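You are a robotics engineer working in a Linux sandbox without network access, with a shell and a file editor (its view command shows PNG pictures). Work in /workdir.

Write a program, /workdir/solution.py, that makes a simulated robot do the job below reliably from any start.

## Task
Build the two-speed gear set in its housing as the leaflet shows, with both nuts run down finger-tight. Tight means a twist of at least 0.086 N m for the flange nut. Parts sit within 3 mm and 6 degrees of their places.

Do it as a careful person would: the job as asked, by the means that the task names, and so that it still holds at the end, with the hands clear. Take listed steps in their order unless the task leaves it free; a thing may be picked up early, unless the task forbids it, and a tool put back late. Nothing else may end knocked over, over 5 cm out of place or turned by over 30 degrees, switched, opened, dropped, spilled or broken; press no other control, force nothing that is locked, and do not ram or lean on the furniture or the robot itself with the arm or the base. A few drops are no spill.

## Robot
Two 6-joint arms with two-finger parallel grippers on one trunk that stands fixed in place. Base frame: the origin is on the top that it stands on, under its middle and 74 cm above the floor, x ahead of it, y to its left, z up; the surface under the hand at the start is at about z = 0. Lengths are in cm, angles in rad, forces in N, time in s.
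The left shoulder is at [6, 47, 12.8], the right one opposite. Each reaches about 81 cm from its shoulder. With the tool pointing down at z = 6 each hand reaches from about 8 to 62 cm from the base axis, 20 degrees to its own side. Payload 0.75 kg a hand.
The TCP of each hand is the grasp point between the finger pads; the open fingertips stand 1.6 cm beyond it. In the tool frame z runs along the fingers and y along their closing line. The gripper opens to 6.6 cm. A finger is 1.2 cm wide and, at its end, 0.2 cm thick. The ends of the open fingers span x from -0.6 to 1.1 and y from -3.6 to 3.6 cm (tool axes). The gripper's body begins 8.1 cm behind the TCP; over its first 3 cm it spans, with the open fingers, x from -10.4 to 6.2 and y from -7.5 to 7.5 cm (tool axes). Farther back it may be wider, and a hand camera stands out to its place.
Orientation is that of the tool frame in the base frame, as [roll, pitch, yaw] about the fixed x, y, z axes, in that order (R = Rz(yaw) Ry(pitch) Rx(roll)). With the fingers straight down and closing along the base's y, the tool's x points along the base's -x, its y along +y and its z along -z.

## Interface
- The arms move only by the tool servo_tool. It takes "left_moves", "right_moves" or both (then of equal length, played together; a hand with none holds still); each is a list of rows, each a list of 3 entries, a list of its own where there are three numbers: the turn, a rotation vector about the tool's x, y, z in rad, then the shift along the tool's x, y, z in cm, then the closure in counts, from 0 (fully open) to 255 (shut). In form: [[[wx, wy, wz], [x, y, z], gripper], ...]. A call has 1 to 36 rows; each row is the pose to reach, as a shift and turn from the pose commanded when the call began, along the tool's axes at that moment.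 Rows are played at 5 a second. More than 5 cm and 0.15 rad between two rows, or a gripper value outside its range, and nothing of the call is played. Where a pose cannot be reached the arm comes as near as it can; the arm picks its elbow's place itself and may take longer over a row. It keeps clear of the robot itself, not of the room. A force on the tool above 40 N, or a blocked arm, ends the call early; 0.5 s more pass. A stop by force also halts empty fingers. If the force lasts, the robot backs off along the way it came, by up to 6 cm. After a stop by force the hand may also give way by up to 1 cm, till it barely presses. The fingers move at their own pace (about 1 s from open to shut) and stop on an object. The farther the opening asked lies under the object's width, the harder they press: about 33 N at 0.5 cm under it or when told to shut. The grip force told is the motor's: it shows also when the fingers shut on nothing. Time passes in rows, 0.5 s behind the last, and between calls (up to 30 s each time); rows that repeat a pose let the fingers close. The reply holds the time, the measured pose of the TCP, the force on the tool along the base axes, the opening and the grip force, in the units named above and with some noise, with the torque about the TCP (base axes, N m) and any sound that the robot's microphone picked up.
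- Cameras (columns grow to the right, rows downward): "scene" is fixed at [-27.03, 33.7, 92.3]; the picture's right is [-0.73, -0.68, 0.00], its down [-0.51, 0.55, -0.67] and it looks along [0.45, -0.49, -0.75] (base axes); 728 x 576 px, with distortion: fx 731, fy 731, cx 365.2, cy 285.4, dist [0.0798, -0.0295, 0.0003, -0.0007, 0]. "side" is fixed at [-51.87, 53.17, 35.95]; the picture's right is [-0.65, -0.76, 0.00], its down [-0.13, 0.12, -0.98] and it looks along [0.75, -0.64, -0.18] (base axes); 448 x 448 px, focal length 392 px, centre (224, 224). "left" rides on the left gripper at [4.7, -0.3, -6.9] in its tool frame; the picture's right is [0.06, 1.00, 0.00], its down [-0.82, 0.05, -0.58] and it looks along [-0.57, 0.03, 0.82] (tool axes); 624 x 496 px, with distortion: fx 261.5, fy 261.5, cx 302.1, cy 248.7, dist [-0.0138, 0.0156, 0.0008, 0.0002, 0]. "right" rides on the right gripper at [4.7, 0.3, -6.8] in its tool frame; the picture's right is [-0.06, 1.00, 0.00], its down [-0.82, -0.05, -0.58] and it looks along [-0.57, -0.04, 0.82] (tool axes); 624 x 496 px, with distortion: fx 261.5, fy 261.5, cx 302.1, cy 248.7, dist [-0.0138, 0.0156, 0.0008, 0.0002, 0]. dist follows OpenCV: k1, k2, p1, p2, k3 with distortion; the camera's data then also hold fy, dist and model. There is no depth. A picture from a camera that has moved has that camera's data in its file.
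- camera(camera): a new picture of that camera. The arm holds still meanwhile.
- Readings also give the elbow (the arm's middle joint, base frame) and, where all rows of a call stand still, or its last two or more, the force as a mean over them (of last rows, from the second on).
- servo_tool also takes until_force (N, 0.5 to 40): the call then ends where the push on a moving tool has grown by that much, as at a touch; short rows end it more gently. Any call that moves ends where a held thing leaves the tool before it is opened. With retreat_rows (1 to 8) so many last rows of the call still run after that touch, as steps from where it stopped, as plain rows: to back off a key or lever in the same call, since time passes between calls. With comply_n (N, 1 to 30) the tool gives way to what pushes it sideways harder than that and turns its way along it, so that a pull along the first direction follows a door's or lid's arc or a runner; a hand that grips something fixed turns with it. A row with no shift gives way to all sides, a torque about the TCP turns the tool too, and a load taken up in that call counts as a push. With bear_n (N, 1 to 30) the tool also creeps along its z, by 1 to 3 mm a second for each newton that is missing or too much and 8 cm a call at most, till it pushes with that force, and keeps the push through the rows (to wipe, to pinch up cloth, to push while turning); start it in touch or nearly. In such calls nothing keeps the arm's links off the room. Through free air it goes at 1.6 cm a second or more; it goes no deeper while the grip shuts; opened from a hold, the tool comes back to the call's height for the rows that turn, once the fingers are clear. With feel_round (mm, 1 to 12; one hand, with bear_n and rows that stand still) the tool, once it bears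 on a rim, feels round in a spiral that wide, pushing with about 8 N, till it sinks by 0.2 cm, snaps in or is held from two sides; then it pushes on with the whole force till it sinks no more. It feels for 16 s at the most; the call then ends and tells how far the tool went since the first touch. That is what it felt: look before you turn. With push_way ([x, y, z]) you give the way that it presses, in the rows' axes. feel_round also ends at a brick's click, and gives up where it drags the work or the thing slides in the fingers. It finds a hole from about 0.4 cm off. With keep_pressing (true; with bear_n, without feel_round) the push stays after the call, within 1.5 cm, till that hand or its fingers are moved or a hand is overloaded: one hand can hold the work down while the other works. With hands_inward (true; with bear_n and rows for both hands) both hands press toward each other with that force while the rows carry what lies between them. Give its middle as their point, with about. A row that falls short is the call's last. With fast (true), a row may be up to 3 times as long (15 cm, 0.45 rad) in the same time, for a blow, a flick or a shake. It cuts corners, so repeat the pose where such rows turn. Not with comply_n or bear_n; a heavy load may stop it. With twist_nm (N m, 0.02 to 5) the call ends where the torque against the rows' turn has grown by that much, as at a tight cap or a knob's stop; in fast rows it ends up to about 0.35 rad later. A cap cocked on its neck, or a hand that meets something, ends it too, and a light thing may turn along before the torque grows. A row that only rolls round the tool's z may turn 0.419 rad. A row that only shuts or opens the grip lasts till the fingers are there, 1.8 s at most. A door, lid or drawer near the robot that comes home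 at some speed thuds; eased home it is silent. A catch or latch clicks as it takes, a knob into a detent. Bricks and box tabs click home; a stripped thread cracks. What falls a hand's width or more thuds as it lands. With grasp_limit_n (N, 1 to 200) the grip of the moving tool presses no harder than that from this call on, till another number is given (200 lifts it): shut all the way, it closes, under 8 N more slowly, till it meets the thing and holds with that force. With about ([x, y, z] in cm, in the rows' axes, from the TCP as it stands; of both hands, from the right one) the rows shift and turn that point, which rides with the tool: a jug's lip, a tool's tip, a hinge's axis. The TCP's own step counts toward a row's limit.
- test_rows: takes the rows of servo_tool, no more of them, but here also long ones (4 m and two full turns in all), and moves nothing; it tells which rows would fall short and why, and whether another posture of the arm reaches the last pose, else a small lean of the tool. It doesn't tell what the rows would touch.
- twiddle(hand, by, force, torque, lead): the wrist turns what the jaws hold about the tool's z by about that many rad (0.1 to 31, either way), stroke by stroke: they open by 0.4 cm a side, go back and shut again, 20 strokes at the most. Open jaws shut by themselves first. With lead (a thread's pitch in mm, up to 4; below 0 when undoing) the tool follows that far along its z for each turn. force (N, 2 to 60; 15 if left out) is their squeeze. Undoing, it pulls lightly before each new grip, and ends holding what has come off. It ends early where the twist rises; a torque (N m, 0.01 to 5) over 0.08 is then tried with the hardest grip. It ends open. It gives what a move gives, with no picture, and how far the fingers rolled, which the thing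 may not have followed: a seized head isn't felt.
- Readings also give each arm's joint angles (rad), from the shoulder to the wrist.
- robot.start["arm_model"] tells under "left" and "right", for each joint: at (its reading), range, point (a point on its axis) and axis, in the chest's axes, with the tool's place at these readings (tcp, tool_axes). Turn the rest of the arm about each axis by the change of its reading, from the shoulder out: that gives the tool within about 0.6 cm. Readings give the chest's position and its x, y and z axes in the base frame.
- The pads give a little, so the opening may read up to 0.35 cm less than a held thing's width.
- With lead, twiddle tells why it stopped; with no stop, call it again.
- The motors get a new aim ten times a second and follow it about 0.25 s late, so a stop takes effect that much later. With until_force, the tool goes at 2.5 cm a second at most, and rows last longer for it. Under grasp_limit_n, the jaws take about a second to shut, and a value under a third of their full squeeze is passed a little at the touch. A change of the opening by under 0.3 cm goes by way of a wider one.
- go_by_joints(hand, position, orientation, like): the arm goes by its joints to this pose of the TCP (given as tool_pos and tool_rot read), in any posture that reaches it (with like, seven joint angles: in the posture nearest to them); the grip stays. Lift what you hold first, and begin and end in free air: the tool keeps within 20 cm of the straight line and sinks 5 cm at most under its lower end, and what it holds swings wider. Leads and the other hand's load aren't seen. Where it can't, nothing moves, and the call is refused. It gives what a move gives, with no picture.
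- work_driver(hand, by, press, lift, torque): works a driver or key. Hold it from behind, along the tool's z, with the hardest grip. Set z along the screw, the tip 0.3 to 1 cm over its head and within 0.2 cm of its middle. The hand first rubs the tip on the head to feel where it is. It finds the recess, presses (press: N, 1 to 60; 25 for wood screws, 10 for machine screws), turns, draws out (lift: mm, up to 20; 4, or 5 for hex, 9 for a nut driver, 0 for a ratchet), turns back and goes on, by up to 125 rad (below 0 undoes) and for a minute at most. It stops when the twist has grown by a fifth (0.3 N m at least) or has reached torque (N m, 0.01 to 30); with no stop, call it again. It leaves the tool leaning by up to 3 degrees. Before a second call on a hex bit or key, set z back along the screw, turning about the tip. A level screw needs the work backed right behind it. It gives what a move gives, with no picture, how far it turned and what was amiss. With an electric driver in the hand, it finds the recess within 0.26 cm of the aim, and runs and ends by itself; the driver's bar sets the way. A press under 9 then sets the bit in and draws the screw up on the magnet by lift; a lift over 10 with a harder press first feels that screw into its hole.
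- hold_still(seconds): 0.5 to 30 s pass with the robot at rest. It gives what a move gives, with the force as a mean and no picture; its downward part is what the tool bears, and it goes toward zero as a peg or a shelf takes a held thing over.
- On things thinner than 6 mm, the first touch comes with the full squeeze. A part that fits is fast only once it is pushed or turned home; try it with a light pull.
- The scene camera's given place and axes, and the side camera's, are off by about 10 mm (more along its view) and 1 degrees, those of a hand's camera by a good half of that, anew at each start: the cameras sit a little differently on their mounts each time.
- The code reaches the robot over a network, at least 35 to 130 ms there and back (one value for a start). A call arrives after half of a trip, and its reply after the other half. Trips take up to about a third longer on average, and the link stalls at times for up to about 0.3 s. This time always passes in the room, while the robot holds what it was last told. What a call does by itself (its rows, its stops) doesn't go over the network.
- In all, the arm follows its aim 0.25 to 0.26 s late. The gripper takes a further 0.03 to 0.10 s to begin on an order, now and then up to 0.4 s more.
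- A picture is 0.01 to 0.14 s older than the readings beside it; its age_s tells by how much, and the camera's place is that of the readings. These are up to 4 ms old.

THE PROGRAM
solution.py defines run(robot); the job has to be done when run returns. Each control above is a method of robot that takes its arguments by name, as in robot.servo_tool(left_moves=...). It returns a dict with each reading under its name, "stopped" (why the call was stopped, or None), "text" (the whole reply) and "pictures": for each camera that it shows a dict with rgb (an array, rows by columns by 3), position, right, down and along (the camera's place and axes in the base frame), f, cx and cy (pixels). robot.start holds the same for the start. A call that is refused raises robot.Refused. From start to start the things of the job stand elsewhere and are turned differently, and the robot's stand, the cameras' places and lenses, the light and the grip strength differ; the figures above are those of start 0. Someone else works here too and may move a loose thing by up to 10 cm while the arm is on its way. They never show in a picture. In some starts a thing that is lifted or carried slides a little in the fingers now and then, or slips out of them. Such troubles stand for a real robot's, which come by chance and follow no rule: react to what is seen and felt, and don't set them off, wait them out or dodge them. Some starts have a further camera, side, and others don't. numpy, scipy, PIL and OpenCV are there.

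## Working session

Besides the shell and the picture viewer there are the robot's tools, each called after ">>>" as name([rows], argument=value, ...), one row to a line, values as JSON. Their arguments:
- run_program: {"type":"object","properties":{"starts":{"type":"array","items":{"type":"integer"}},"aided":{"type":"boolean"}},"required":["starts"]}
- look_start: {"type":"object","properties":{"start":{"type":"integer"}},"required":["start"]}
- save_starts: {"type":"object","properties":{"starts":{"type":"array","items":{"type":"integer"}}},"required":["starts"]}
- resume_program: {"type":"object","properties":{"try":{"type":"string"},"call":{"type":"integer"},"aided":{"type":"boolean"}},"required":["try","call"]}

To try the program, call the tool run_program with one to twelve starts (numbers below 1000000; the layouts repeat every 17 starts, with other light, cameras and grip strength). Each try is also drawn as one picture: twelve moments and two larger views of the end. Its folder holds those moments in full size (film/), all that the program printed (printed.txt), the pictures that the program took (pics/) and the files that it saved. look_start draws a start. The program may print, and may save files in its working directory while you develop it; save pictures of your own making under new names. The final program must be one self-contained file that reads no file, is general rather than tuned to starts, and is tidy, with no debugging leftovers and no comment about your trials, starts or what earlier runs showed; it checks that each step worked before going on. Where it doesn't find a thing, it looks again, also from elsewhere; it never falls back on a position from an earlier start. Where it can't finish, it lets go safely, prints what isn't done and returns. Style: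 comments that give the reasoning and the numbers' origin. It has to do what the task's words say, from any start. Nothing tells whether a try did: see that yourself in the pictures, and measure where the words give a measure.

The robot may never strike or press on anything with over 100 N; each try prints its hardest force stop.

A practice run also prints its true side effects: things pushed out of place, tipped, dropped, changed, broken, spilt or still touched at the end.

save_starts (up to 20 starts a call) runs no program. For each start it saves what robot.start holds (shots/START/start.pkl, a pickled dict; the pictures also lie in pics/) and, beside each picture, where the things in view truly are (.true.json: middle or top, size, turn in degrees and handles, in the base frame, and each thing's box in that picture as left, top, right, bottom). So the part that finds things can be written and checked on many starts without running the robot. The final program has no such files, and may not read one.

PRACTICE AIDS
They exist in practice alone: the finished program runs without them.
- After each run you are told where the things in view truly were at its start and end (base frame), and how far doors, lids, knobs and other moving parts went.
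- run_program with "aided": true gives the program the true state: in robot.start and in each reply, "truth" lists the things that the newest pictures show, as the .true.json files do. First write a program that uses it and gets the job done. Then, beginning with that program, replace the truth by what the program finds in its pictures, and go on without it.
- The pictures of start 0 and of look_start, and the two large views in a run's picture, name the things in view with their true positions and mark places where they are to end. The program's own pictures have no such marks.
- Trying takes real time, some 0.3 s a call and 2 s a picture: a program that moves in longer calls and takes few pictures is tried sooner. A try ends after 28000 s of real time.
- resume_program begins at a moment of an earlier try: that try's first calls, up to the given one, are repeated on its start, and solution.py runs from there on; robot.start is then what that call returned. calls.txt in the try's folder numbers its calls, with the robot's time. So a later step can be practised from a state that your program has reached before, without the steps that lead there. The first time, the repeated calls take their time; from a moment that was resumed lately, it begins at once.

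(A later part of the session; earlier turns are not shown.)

View /workdir/runs/039_start133/film.png

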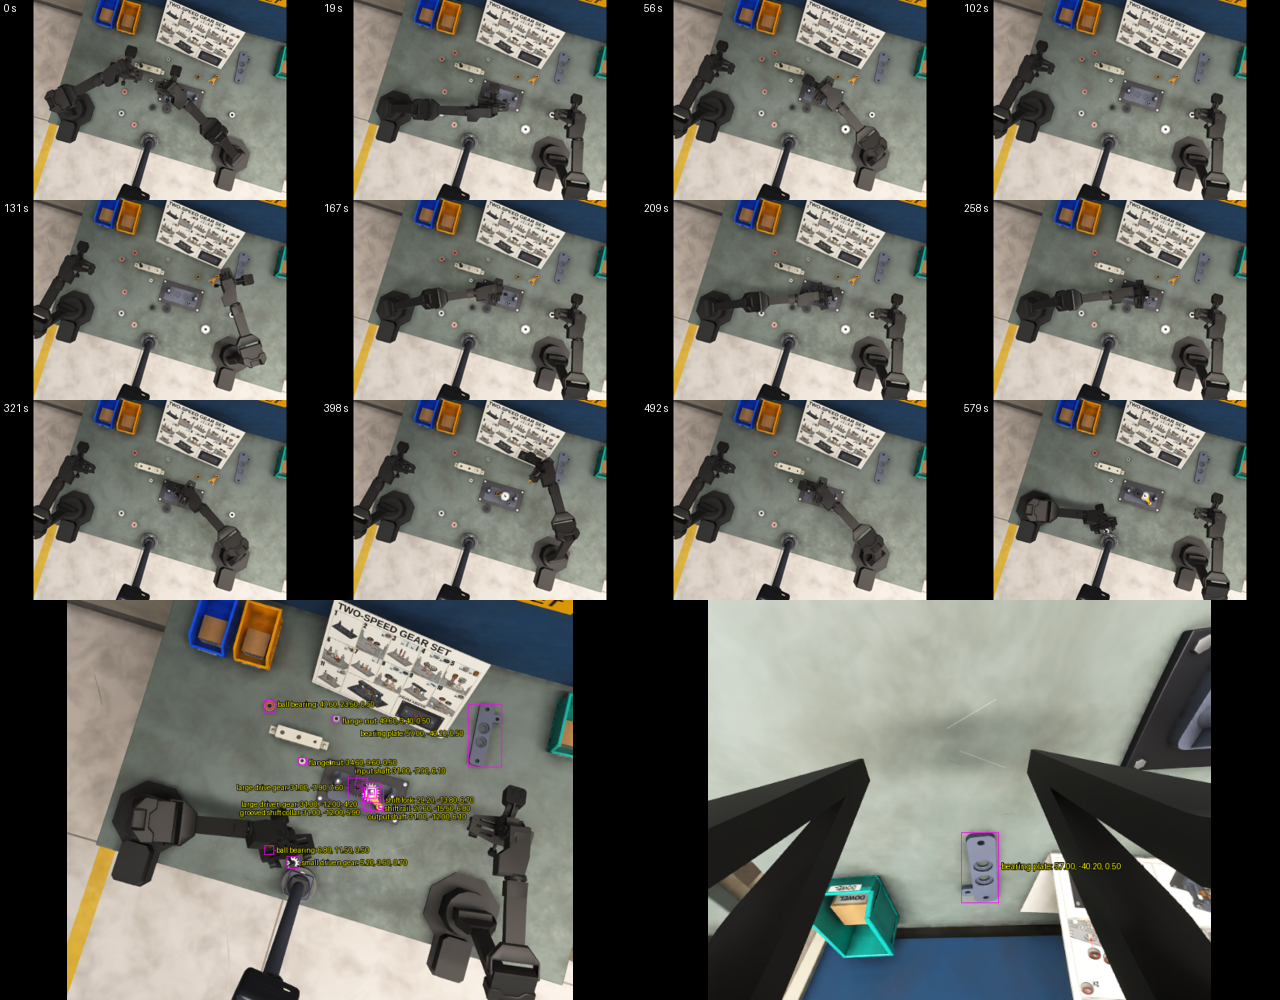

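```bash
cd /workdir && wc -l src/*.py && cat src/e_arm.py src/f_bench.py
```

```text
   117 src/a_geom.py
   142 src/b_shape.py
   284 src/c_parts.py
   252 src/d_view.py
   318 src/e_arm.py
   514 src/f_bench.py
   651 src/g_job.py
  2278 total
# ---------------------------------------------------------------------------
# The arms
# ---------------------------------------------------------------------------

# From the task's text and robot.start["arm_model"]: waist, shoulder, elbow and a wrist of
# three joints whose axes meet. The upper arm is cranked against the shoulder's zero.
SHOULDERS = {"left": np.array([6, 47, 12.8]), "right": np.array([6, -47, 12.8])}
UPPER_ARM, FOREARM, HAND, CRANK = 30.585, 30.0, 19.975, 0.19595
JOINT_AXES = Z, Y, Y, Z, Y, Z
DOWN = about(Y, PI)
# Joint ranges less a margin; elbow and wrist also keep away from their straight postures.
LOWEST = np.array([-2.9, -1.6, 0.55, -2.9, 0.3, -2.9])
HIGHEST = np.array([2.9, 1.15, 2.95, 2.9, 2.1, 2.9])
# Measured between aims and readings: a joint stops short by its friction (rad), the more so
# under load, and yields to that load (both in rad per N m).
FRICTION = np.array([4.8, 3.4, 4.6, 1.7, 1.6, 5.2]) * 1e-3
BINDING = np.array([0, 1.12, 0.77, 1, 1, 0]) * 1e-3
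YIELD = np.array([0, 2.35, 2.5, 4.5, 2.4, 0]) * 1e-3
# Play behind the motors, which only the cameras show (rad).
PLAY = np.array([1, 1, 1.5, 3, 3, 4]) * 1e-3
# The end of a finger in the tool frame, from the task's text and the hand's own pictures.
FULL_OPEN, TIP_X, TIP_Z = 6.6, 0.2, 1.7
# Upper arm, forearm and hand: the joint that each follows, its rough mass (kg) and its middle.
LIMBS = (1, 0.93, [-1.2, 0, 20.7]), (2, 0.85, [0, 0, 18.2]), (5, 0.9, [-0.8, 0, 10])


def links(side, joints):
    """The frames of the six joints and of the tool."""
    angles = joints + [0, CRANK, -CRANK, 0, 0, 0]
    frame, frames = shift(*SHOULDERS[side]), []
    for j, length in enumerate((0, UPPER_ARM, FOREARM, 0, 0, HAND)):
        frames.append(frame @ about(JOINT_AXES[j], angles[..., j]))
        frame = frames[-1] @ shift(z=length)
    return frames + [frame]


def posture(side, tool):
    """Joint angles for a tool pose, elbow up; out of reach the elbow comes out straight."""
    wrist = tool[..., :3, 3] - HAND * tool[..., :3, 2] - SHOULDERS[side]
    span = np.clip(norm(wrist, axis=-1), 1, UPPER_ARM + FOREARM - 1e-6)
    waist = np.arctan2(wrist[..., 1], wrist[..., 0])
    shoulder = (np.arctan2(norm(wrist[..., :2], axis=-1), wrist[..., 2])
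                - np.arccos((UPPER_ARM ** 2 + span ** 2 - FOREARM ** 2) / (2 * UPPER_ARM * span)))
    elbow = np.arccos((span ** 2 - UPPER_ARM ** 2 - FOREARM ** 2) / (2 * UPPER_ARM * FOREARM))
    rest = about(Y, -shoulder - elbow) @ about(Z, -waist) @ tool
    return np.stack([waist, shoulder - CRANK, elbow + CRANK,
                     np.arctan2(rest[..., 1, 2], rest[..., 0, 2]),
                     np.arccos(np.clip(rest[..., 2, 2], -1, 1)),
                     np.arctan2(rest[..., 2, 1], -rest[..., 2, 0])], -1)


def gravity(side, joints):
    """Torque of the arm's weight on each joint (N m)."""
    frames = links(side, joints)
    torques = np.zeros(np.shape(joints))
    for k, kg, middle in LIMBS:
        for j in range(k + 1):
            lever = (frames[k] @ [*middle, 1])[..., :3] - frames[j][..., :3, 3]
            twist = np.cross(lever, -0.0981 * kg * UP)
            torques[..., j] += (twist * frames[j][..., :3, JOINT_AXES[j]]).sum(-1)
    return torques


def finger_edges():
    """The outline of the open fingers, measured in their own camera's picture."""
    s = Shape()
    for side in (-1, 1):
        y = side * FULL_OPEN / 2
        s.line([-0.157, y, TIP_Z], [0.834, y, TIP_Z], 10)
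        s.line([-0.157, y, TIP_Z], [-1.243, y + side * 0.306, TIP_Z - 3], 20)
        s.line([0.834, y + side * 0.182, TIP_Z], [1.236, y + side * 1.062, TIP_Z - 2], 20)
    return s


FINGERS = finger_edges()


def finger_corners(opening, side, backs):
    """The corners of a finger's cross-sections, so far back from its tip."""
    return np.array([(x, side * (opening / 2 + y), TIP_Z - back) for back in backs
                     for x in (-0.16 - 0.36 * back, 0.83 + 0.2 * back + 0.25 * max(back - 1.5, 0))
                     for y in (0.1 * back, 0.18 + 0.44 * back - 0.15 * max(back - 3, 0))])


def hand_points(opening):
    """Points on the hand's surface: fingers, body, camera and the camera's bracket."""
    sections = np.vstack([finger_corners(opening, side, np.arange(0, 7.1, 0.7))
                          for side in (-1, 1)]).reshape(-1, 2, 2, 3)
    points = [np.linspace(sections[:, 0], sections[:, 1], 4).reshape(-1, 3)]
    for x0, x1, y, z in (-2.5, 2.5, 7.5, -7.3), (3, 6.5, 1.5, -6.3), (-11, -4, 3.5, -9.2):
        points.append(list(itertools.product(np.linspace(x0, x1, 4), np.linspace(-y, y, int(y) + 2),
                                             (z, z - 4))))
    return np.vstack(points)


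def eased(rows):
    """The parts of a way that is so many full rows long.

    The rows at both ends are short, so that the soft arm does not swing or jerk its load.
    """
    count = np.arange(1, int(rows + min(rows, 1)) + 3)
    lengths = np.minimum(np.minimum(count, count[::-1]), 3)
    return np.cumsum(lengths) / lengths.sum()


class Arm:
    """One arm. It is told true poses and makes up for what its readings get wrong.

    trim: its lasting errors; slack: what the last picture showed beyond them.
    held: the thing in the fingers; hold: its pose in the tool frame;
    grasp: the tool in that thing's frame, as it was meant to be.
    opening: what the fingers are told; width: what they read.
    """

    # Expected size of the trim: the joints' zero errors, their bending per N m, and the shift and
    # turn of the camera's seat. The task's text gives 2 to 6 degrees at the fingertips, and 0.5 cm
    # (more along the view) and half a degree for the camera.
    TRIM_SPREAD = np.r_[[0.04] * 6, [1e-6, 0.002, 0.002, 0.01, 0.01, 0.01],
                        [0.4, 0.4, 0.8], [0.008] * 3]

    def __init__(self, robot, side):
        self.robot, self.side = robot, side
        self.trim = np.zeros(18)
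        self.sightings = []
        self.slack = np.eye(4)
        self.opening = FULL_OPEN
        self.read(robot.hold_still(seconds=0.5))
        self.lose_aim()
        view = View(robot.camera(camera=side)["pictures"][side])
        self.told_mount = inv(links(side, self.joints)[-1]) @ view.pose
        self.fingers = self.view = self.table_tint = None
        self.held = self.hold = self.grasp = None

    def read(self, reply):
        """Take in a reply; the joints are worked out from the tool, to suit links()."""
        tool = shift(*reply[self.side + "_tool_pos"])
        tool[:3, :3] = Rotation.from_euler("xyz", reply[self.side + "_tool_rot"]).as_matrix()
        self.joints = posture(self.side, tool)
        self.width = reply[self.side + "_grip_width"]
        self.twist = reply[self.side + "_wrist_torque"][2]

    def true_tool(self, joints, trim):
        bent = joints + trim[..., :6] + trim[..., 6:12] * gravity(self.side, joints)
        return links(self.side, bent)[-1]

    @property
    def tool(self):
        return self.true_tool(self.joints, self.trim) @ self.slack

    @property
    def mount(self):
        return self.told_mount @ step(self.trim[12:])

    def joints_for(self, tool):
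        """The readings at which the tool is truly at that pose."""
        joints = posture(self.side, tool @ inv(self.slack)) - self.trim[:6]
        return joints - self.trim[6:12] * gravity(self.side, joints)

    def margin(self, tool):
        """How far (rad) the joints stay inside their ranges at that pose."""
        joints = self.joints_for(tool)
        return np.minimum(joints - LOWEST, HIGHEST - joints).min(-1)

    def leaned(self, tool, pivot):
        """That pose, its fingers raised away from the shoulder if it is out of reach."""
        outward = pivot - SHOULDERS[self.side]
        facing = shift(*pivot) @ about(Z, np.arctan2(outward[1], outward[0]))
        poses = facing @ about(Y, -np.arange(0, 1.0, 0.03)) @ inv(facing) @ tool
        return poses[np.argmax(self.joints_for(poses)[:, 2] > LOWEST[2])]

    def spread(self, pose, play=PLAY):
        """Covariance that loose joints give the apparent pose of a thing at rest."""
        frames = links(self.side, self.joints)
        moves = np.array([restate(inv(frames[j]) @ pose)[:, 3 + JOINT_AXES[j]] * play[j]
                          for j in range(6)])
        return moves.T @ moves + doubt(0.02, 0.02, 0.001, 0.001)

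    def aim_for(self, joints, drag=0.0):
        """The aim that brings the joints there; drag is the way each is turning, from -1 to 1."""
        load = gravity(self.side, joints)
        return joints + (FRICTION + BINDING * abs(load)) * drag - YIELD * load

    def lose_aim(self):
        """Rows are relative to an aim that cannot be read, so it has to be guessed."""
        self.aim, self.aim_gain = self.aim_for(self.joints), 1.0

    def play(self, aims, **options):
        """Send joint aims as rows, and tell whether they were all played."""
        closure = round(255 * np.clip(1 - self.opening / FULL_OPEN, 0, 1))
        while aims:
            poses = links(self.side, np.array([self.aim] + aims[:36]))[-1]
            shifts, turns = norm(between(poses[:-1], poses[1:]).reshape(-1, 2, 3), axis=2).T
            # A call stays under half a turn, where a rotation vector would jump.
            count = max(np.searchsorted(np.cumsum(turns), 3.0), 1)
            rows = [[move[3:].tolist(), move[:3].tolist(), closure]
                    for move in between(poses[0], poses[1:count + 1])]
            too_long = bool(shifts.max() > 4.9 or turns.max() > 0.148)  # for plain rows
            reply = self.robot.servo_tool(**{self.side + "_moves": rows}, fast=too_long, **options)
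            self.read(reply)
            self.aim, aims = aims[count - 1].copy(), aims[count:]
            if reply["stopped"] or "out of reach" in reply["text"]:
                self.lose_aim()
                if "commanded pose is now the measured one" in reply["text"]:
                    self.aim = self.joints.copy()
                return False
        return True

    def line(self, start, end, pace):
        """Poses on the straight way, eased at both ends; pace is the longest row in cm."""
        # The hand must spin the way that its last joint allows, not the shortest way.
        change = posture(self.side, end) - posture(self.side, start)
        spin = change[5] - change[0]
        move = between(start, end @ about(Z, -spin))
        # A turn counts as the way of the wrist, 20 cm behind the tool.
        rows = max(norm(move[:3]) / pace, (norm(move[3:]) + abs(spin)) * 20 / pace)
        return [start @ step(move * part) @ about(Z, spin * part) for part in eased(rows)]

    def move(self, *poses, pace=5.0, **how):
        """Go through poses in straight lines, and tell whether the arm got there."""
        return self.follow([pose for start, end in zip((self.tool,) + poses, poses)
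                            for pose in self.line(start, end, pace)], **how)

    def follow(self, way, touching=False, rest=0):
        """One row to each pose, every joint aimed ahead by its friction and its sag.

        touching: the tool may be held up; rest: rows to stand still for at the end.
        """
        aims, last, drag = [], self.joints, 0.0
        for joints in self.joints_for(np.array(way)):
            # The friction changes sides within the first milliradian or two of a reversal.
            drag = np.clip(drag + (joints - last) / 0.0007, -1, 1)
            aims.append(self.aim_for(joints, drag))
            last = joints
        played = self.play(aims + aims[-1:] * rest)
        if played and not touching:
            # In free air, what is left of the way shows the error of the guessed aim.
            self.aim += self.aim_gain * (self.joints - last)
            self.aim_gain = max(self.aim_gain / (1 + self.aim_gain), 0.2)
        return played

    def roll(self, angle, pace, **options):
        """Turn the last joint alone, pace rad to a row."""
        aims = [self.aim + np.eye(6)[5] * angle * part for part in eased(abs(angle) / pace)]
        return self.play(aims, **options)

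    def grip(self, opening, push=0.0):
        """Move the fingers while the arm rests; it keeps that part of its last push."""
        self.opening = opening
        self.play([push * self.aim + (1 - push) * self.aim_for(self.joints)])

    def settle(self, pose):
        """Short moves till the tool is at pose, for friction leaves each one a little off."""
        for _ in range(4):
            dbg("  grasp off", between(self.tool, pose) * [10, 10, 10, 1e3, 1e3, 1e3])
            # The height matters most: the pads are a centimetre wide, and they centre the part.
            if (abs(between(self.tool, pose)) < [0.2, 0.25, 0.13, 0.05, 0.05, 0.08]).all():
                return
            if not self.move(pose):
                raise Trouble(f"the {self.side} hand is blocked")
        # The fingertips may stand on something: ease off first, or they drag as they shut.
        self.grip(self.opening)

    def holds(self):
        """The pads give, so the opening reads up to 0.35 cm under the part's width."""
        return -0.4 < self.width - self.held.shape.width < 0.3

    def check_hold(self):
        if not self.holds():
            raise Trouble(f"the {self.held.shape.name} is not in the fingers")

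    def look(self, things=()):
        """A picture from the hand, with the camera's true pose and the fingers left out."""
        view = View(self.robot.camera(camera=self.side)["pictures"][self.side], things)
        self.joints = posture(self.side, view.pose @ inv(self.told_mount))
        self.slack = np.eye(4)
        view.pose = self.tool @ self.mount
        if self.fingers is None and self.width > FULL_OPEN - 0.05:
            self.find_fingers(view)
        for side, backs in itertools.product((-1, 1), ((0, 1.5), (1.5, 3), (3, 7))):
            view.cover(carry(self.tool, finger_corners(self.width, side, backs)))
        return view

    def find_fingers(self, view):
        """The fingertips in the picture tell how the camera sits on the hand."""
        to_tool = restate(inv(self.mount))
        spread = to_tool @ np.diag(self.TRIM_SPREAD[12:] ** 2) @ to_tool.T
        # At a wrong distance one finger would settle on its inner edges, so each one is tried.
        starts = [view.slide(FINGERS, view.pose @ shift(z=z) @ inv(self.mount), 60)
                  for z in np.arange(-2.5, 2.5, 0.1)]
        start = max(starts, key=lambda start: start[0])[1]
        fit = view.fit(FINGERS, start, spread, (4, 3, 2, 1.5), self.tool)
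        if fit.share > 0.9:
            self.fingers = inv(view.pose) @ fit.pose, fit.weight
            self.trim[12:] = between(self.told_mount, inv(fit.pose) @ view.pose)
            view.pose = self.tool @ self.mount

    def note(self, view, fit):
< truncated lines 307-562 >
...the housing is nowhere to be seen")

    def spot_leaflet(self, views):
        """The leaflet stands behind the work and faces the robot; the hands must keep off it."""
        anywhere_behind = np.diag(np.square([5, 14, 0.3, 0.01, 0.03, 0.12]))
        for view in views:
            fit = view.hunt(LEAFLET, shift(51), anywhere_behind, 60, 60)
            dbg("leaflet", fit.share, fit.count, fit.pose[:3, 3], yaw_of(fit.pose))
            # Straight lines are everywhere, so nearly all of its outline has to show.
            if fit.share > 0.87 and fit.count > 70:
                self.posts.append(Thing(LEAFLET_BULK, on_table(fit.pose)))
                return

    def solve(self, arms, housing_doubt=1e-4):
        """Fit the arms' trims, and the housing's place, to all sightings."""
        def housing(v):
            return self.housing.pose @ step([v[0], v[1], 0, 0, 0, v[2] / 50])

        def errors(v):
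            trims = zip(arms, v[3:].reshape(len(arms), -1))
            return np.concatenate([arm.misfit(trim, housing(v)) for arm, trim in trims]
                                  + [v[:3] / housing_doubt])

        now = np.concatenate([np.zeros(3)] + [arm.trim for arm in arms])
        best = least_squares(errors, now, method="lm", ftol=1e-4).x
        self.housing.pose = housing(best)
        for arm, trim in zip(arms, best[3:].reshape(len(arms), -1)):
            arm.trim = trim

    def calibrate(self):
        """Each hand looks at the housing in five postures; the pictures serve the search too."""
        for arm in self.arms:
            arm.move(self.parking(arm))
        overview, seen = self.spot_housing()
        taken = []
        for arm in self.arms:
            for way in 2 * POSTURES:
                self.travel(arm, self.viewpoint(arm, carry(self.housing.pose, DECK * UP), *way), 2)
                view = arm.look()
                taken.append((arm, arm.joints, view))
                spread = arm.spread(self.housing.pose, np.full(6, 0.025)) + doubt(1, 1, 0.01, 0.02)
                spread /= (1 + len(arm.sightings)) ** 2
                fit = view.hunt(HOUSING, self.housing.pose, spread, 40, 40)
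                if fit.share > 0.7:
                    arm.note(view, fit)
                    self.solve(self.arms, 1.5)
                if len(arm.sightings) == 5:
                    break
            if len(arm.sightings) < 3:
                raise Trouble(f"the {arm.side} hand's camera does not make out the housing")
        for arm, joints, view in taken:
            view.pose, view.things = arm.true_tool(joints, arm.trim) @ arm.mount, self.things
            arm.view = view
        for arm in self.arms:
            tints = [ground_tints(view, HOUSING, self.housing.pose, 2.5)
                     for own, _, view in taken if own is arm]
            arm.table_tint = np.nanmedian(np.vstack(tints), 0)
        overview.pose = self.housing.pose @ inv(seen)
        self.spot_leaflet([overview] + [view for _, _, view in taken])
        for arm, _, view in taken:
            self.scan(arm, view)

    def sight(self, arm, learn=False):
        """A picture near the housing; the housing in it tells where the hand truly is.

        learn: the sighting also goes into the arm's trim.
        """
        view = arm.look(self.things)
        fingers_only = view.free.copy()
        if arm.held:
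            for slab in arm.held.shape.slabs:
                view.cover(carry(arm.tool @ arm.hold, slab.corners))
        fit = view.fit(HOUSING, self.housing.pose, arm.spread(self.housing.pose))
        if fit.share < 0.6:
            fit = view.hunt(HOUSING, self.housing.pose, 9 * arm.spread(self.housing.pose), 4, 16)
        view.free = fingers_only
        dbg("  sight", fit.share, fit.count, between(arm.tool, self.housing.pose @ inv(fit.pose) @ arm.tool) * [10, 10, 10, 1e3, 1e3, 1e3])
        if fit.share >= 0.6:
            if learn:
                arm.note(view, fit)
                self.solve([arm])
            view.pose = self.housing.pose @ inv(fit.pose) @ view.pose
            arm.slack = inv(arm.tool) @ view.pose @ inv(arm.mount)
        return view

    # -- finding parts --

    def missing(self, shapes=ON_TABLE):
        """Those of the shapes of which fewer are known than the leaflet lists."""
        known = [thing.shape for thing in self.things]
        return [shape for shape in shapes if known.count(shape) < COUNTS.get(shape, 1)]

    def candidates(self, arm, view, shape, plan):
        """Places in a plan that have the shape's edges and colour, and bare table all round."""
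        def looks_right(pose):
            return (bareness(view, shape, pose, arm.table_tint) > 0.7
                    and colour_of(view, shape, pose) in colours)

        # A nut's face mirrors whatever is behind it.
        colours = ("bright", "dark") if shape is NUT else (shape.colour,)
        for merit, pose in plan.find(shape, 8 if shape.radius < 3 else 3):
            # Beyond 45 cm there are too few pixels to tell the small parts apart.
            if merit > 0.2 and norm(view.pose[:3, 3] - pose[:3, 3]) < 45 and looks_right(pose):
                fit = view.fit(shape, pose, doubt(0.5, 0.2, 0.01, 0.2), (4, 3, 2, 1.5))
                if shape in (SMALL_DRIVE, LARGE_DRIVE):  # any tooth fits; the bore must decide
                    turned = fit.pose @ about(Z, shape.headings[:len(shape.headings) // 6])
                    fit = max((view.fit(shape, pose, doubt(0.05, 0.05, 0.005, 0.01), (2, 1.5))
                               for pose in turned), key=credit)
                whole = len(shape.edges((inv(fit.pose) @ view.pose)[:3, 3])[0])
                least = 0.55 if shape in GEARS else 0.72  # teeth blur from afar
                if fit.count > 0.7 * whole and fit.share > least and looks_right(fit.pose):
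                    yield fit

    def scan(self, arm, view):
        """Enter the missing things that a picture shows on the table."""
        ray = view.pose[:3, :3] @ [0, -0.35, 1]
        middle, plans = view.pose[:3, 3] - ray * view.pose[2, 3] / ray[2], {}
        for shape in self.missing():
            key = shape.face, 0.125 if shape.radius < 3 else 0.25
            if key not in plans:
                plans[key] = Plan(view, middle, 25, *key)
            for fit in self.candidates(arm, view, shape, plans[key]):
                if shape in self.missing() and self.room(fit.pose[None, :3, 3]) > 0.5:
                    dbg("found", shape.name, fit.pose[:3, 3], fit.share)
                    self.loose.append(Thing(shape, fit.pose))

    def could_lie(self, shape, pose, slack):
        """A part lies inside nothing, and rests on the table or on something known."""
        corners, inside = carry(pose, shape.corners[::3]), carry(pose, shape.inside)
        lowest, gaps = corners[:, 2].min(), self.room(inside[:, None])
        return (min(lowest, np.percentile(gaps, 20)) > -slack
                and min(lowest, gaps.min(), self.room(corners)) < slack)

    def hue_fails(self, shape, pose):
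        """Upright steel mirrors the table, and a rod that lies on the rack has much its hue."""
        if tilt_of(pose) < 0.1:
            return shape is not NUT
        return (shape in RODS and abs(tilt_of(pose) - PI / 2) < 0.15
                and RACK.slabs[0].distance(middle_of(shape, inv(self.rack.pose) @ pose)) < 1.2)

    def evidence(self, view, shape, fit):
        """From 0 to 1, what speaks for a fallen part: its edges, and its hue against the ground."""
        by_hue = credit(fit) ** 0.5 * contrast(view, shape, fit.pose)
        # Where only edges can tell, they count by what they have over those of clutter.
        by_edges = 2 * (credit(fit) - 0.38) * self.hue_fails(shape, fit.pose)
        return self.could_lie(shape, fit.pose, 0.55) * max(by_hue, by_edges)

    def strays(self, view, shape, middle, reach):
        """Fits of a fallen part, however it lies and whatever it lies on; the likeliest first."""
        def promising(merit, pose):
            return (merit > 0.15 and self.could_lie(shape, pose, 0.9)
                    and (merit > 0.25 and self.hue_fails(shape, pose)
                         or contrast(view, shape, pose) > 0.25))

        # It may lie on the table, on something flat, on the rack, the deck or the plate.
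        fits, grounds = [], (0, 1, RACK.height, DECK) + (PLATE_TOP,) * (shape in (BEARING, NUT))
        for rest in shape.rests:
            flat, rest = from_above(shape, rest)
            quarters = [0] if flat is shape else range(4)
            # An upright part with a bore may also hang anywhere on a shaft.
            for ground in grounds + (4, 6, 8) * (flat is shape and shape not in RODS):
                plan = Plan(view, middle, reach, ground + flat.face, 0.125)
                places = plan.find(flat, 2 + int(reach / 2))
                for (merit, place), quarter in itertools.product(places, quarters):
                    pose = place @ about(Z, quarter * PI / 2) @ rest
                    if promising(merit, pose):
                        fits.append(fit_stray(view, shape, pose, 6))
        return sorted(fits, key=lambda fit: -self.evidence(view, shape, fit))

    def follow_up(self, arm, view, shape, checked):
        """Look at the likeliest stray in a picture from another side, and add it to checked."""
        view.single_out(shape, arm.table_tint)
        view.wipe_known(shape)
        fits = [fit for fit in self.strays(view, shape, arm.tool[:3, 3], 18)
                if sum(apart(fit.pose, clue.pose) < 2.5 for clue in checked) < 2]
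        dbg("  strays", [(round(float(self.evidence(view, shape, fit)), 2), fit.pose[:3, 3], round(float(tilt_of(fit.pose)), 2)) for fit in fits[:2]], truth_near(np.eye(4), 200, shape.name))
        if not fits or self.evidence(view, shape, fits[0]) < 0.25:
            return
        middle = middle_of(shape, fits[0].pose)
        looks = list(self.close_looks(middle, 16))
        if not looks:
            return
        other, pose = max(looks, key=lambda look: apart(look[1] @ look[0].mount, view.pose))
        self.travel(other, pose)
        closer = other.look(self.things)
        closer.single_out(shape, other.table_tint)
        closer.wipe_known(shape)
        rivals = [fit for fit in fits if norm(middle_of(shape, fit.pose) - middle) < 2.5][:4]
        rivals += self.strays(closer, shape, middle, max(shape.radius, shape.height / 2) + 2)[:4]
        clues = []
        for rival in rivals:
            second = fit_stray(closer, shape, rival.pose, 12)
            first = view.hunt(shape, second.pose, arm.spread(second.pose), 1, 4)
            evidence = min(self.evidence(view, shape, first), self.evidence(closer, shape, second))
            clues.append(Clue(evidence, credit(first) * credit(second), second.pose))
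        checked.append(max(clues, key=lambda clue: clue.evidence * clue.edges))
        dbg("  checked", *checked[-1][:2], checked[-1].pose[:3, 3], checked[-1].pose[:3, 2], truth_off(checked[-1].pose, shape))

    def close_looks(self, point, distance):
        """Poses from which the nearer hand sees a point from above."""
        arm = self.working if abs(point[1]) < 8 else self.arms[int(point[1] < 0)]
        for spin in 0, 2.6, -1.3, 1.3:
            for farther in 0, 4, 8:
                pose = self.viewpoint(arm, point, distance + farther, spin, 0.1, slope=0.33)
                if arm.margin(pose) > 0 and self.room(carry(pose, hand_points(FULL_OPEN))) > 1:
                    yield arm, pose
                    break

    def lookouts(self):
        """Raised hand poses, with the chance that each finds a part at each place of the table.

        They are drawn anew each time, so that a second search looks from elsewhere.
        """
        for arm in 100 * self.arms:
            x, y, heading = self.dice.uniform((16, 0.2, -PI), (48, 0.9, PI))
            place = np.array([x, y * SHOULDERS[arm.side][1], 23])
            pose = arm.leaned(hand_pose(place, heading, 0.25), place)
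            if arm.margin(pose) > 0 and self.room(carry(pose, hand_points(FULL_OPEN))) > 2:
                arm.view.pose = pose @ arm.mount
                # From 30 cm a nut is 17 pixels wide, which is enough; from 48 cm it is only 11.
                chance = np.clip((48 - norm(TABLE - arm.view.pose[:3, 3], axis=1)) / 20, 0, 0.85)
                for corner in itertools.product((-2, 2), (-2, 2), [0]):
                    chance *= arm.view.shows(TABLE + corner)
                yield arm, pose, chance

    def wide_looks(self, point=(28, 0), spread=60):
        """Poses that cover the table; each shows the most of what is still unseen near point."""
        def worth(lookout):
            arm, pose, chance = lookout
            swing = abs(arm.joints_for(pose) - arm.joints).max()
            seconds = 4 + swing + 6 * (arm is not self.working)
            return likely @ chance / seconds

        likely = np.exp(-norm(TABLE[:, :2] - point, axis=1) / spread)
        lookouts = list(self.lookouts())
        for _ in range(24):  # enough to see every place from close by about twice
            lookouts.sort(key=worth)
            arm, pose, chance = lookouts.pop()
            likely *= 1 - chance
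            yield arm, pose

    def look_over(self, arm, pose):
        arm.opening = FULL_OPEN
        self.travel(arm, pose)
        view = arm.look(self.things)
        self.scan(arm, view)
        return view

    def survey(self):
        """Look over the whole table; a part that does not show is searched for at its step."""
        for arm, pose in itertools.chain(self.wide_looks(), self.wide_looks()):
            if not self.missing():
                return
            self.look_over(arm, pose)
        if self.missing([RACK]):
            raise Trouble("the shaft rack is nowhere to be seen")

    def search(self, shape):
        """Look for a part however it lies, first where it went missing, till it is found."""
        looks, checked = self.wide_looks(), []
        if self.lost_at is not None:
            looks = itertools.chain(self.close_looks(np.r_[self.lost_at, 0], 22),
                                    self.wide_looks(self.lost_at, 15))
        self.lost_at = None
        for count, (arm, pose) in enumerate(looks):
            view = self.look_over(arm, pose)
            if self.missing([shape]):
                self.follow_up(arm, view, shape, checked)
                # The longer nothing better turns up, the less it takes to convince.
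                enough = max(0.46 - 0.015 * count, 0.28)
                clues = [clue for clue in checked if clue.evidence > enough]
                if clues:
                    best = max(clues, key=lambda clue: clue.evidence * clue.edges)
                    self.loose.append(Thing(shape, best.pose, stray=True))
                    checked = []
            if not self.missing([shape]):
                return
        raise Trouble(f"the {shape.name} is nowhere to be seen")
```

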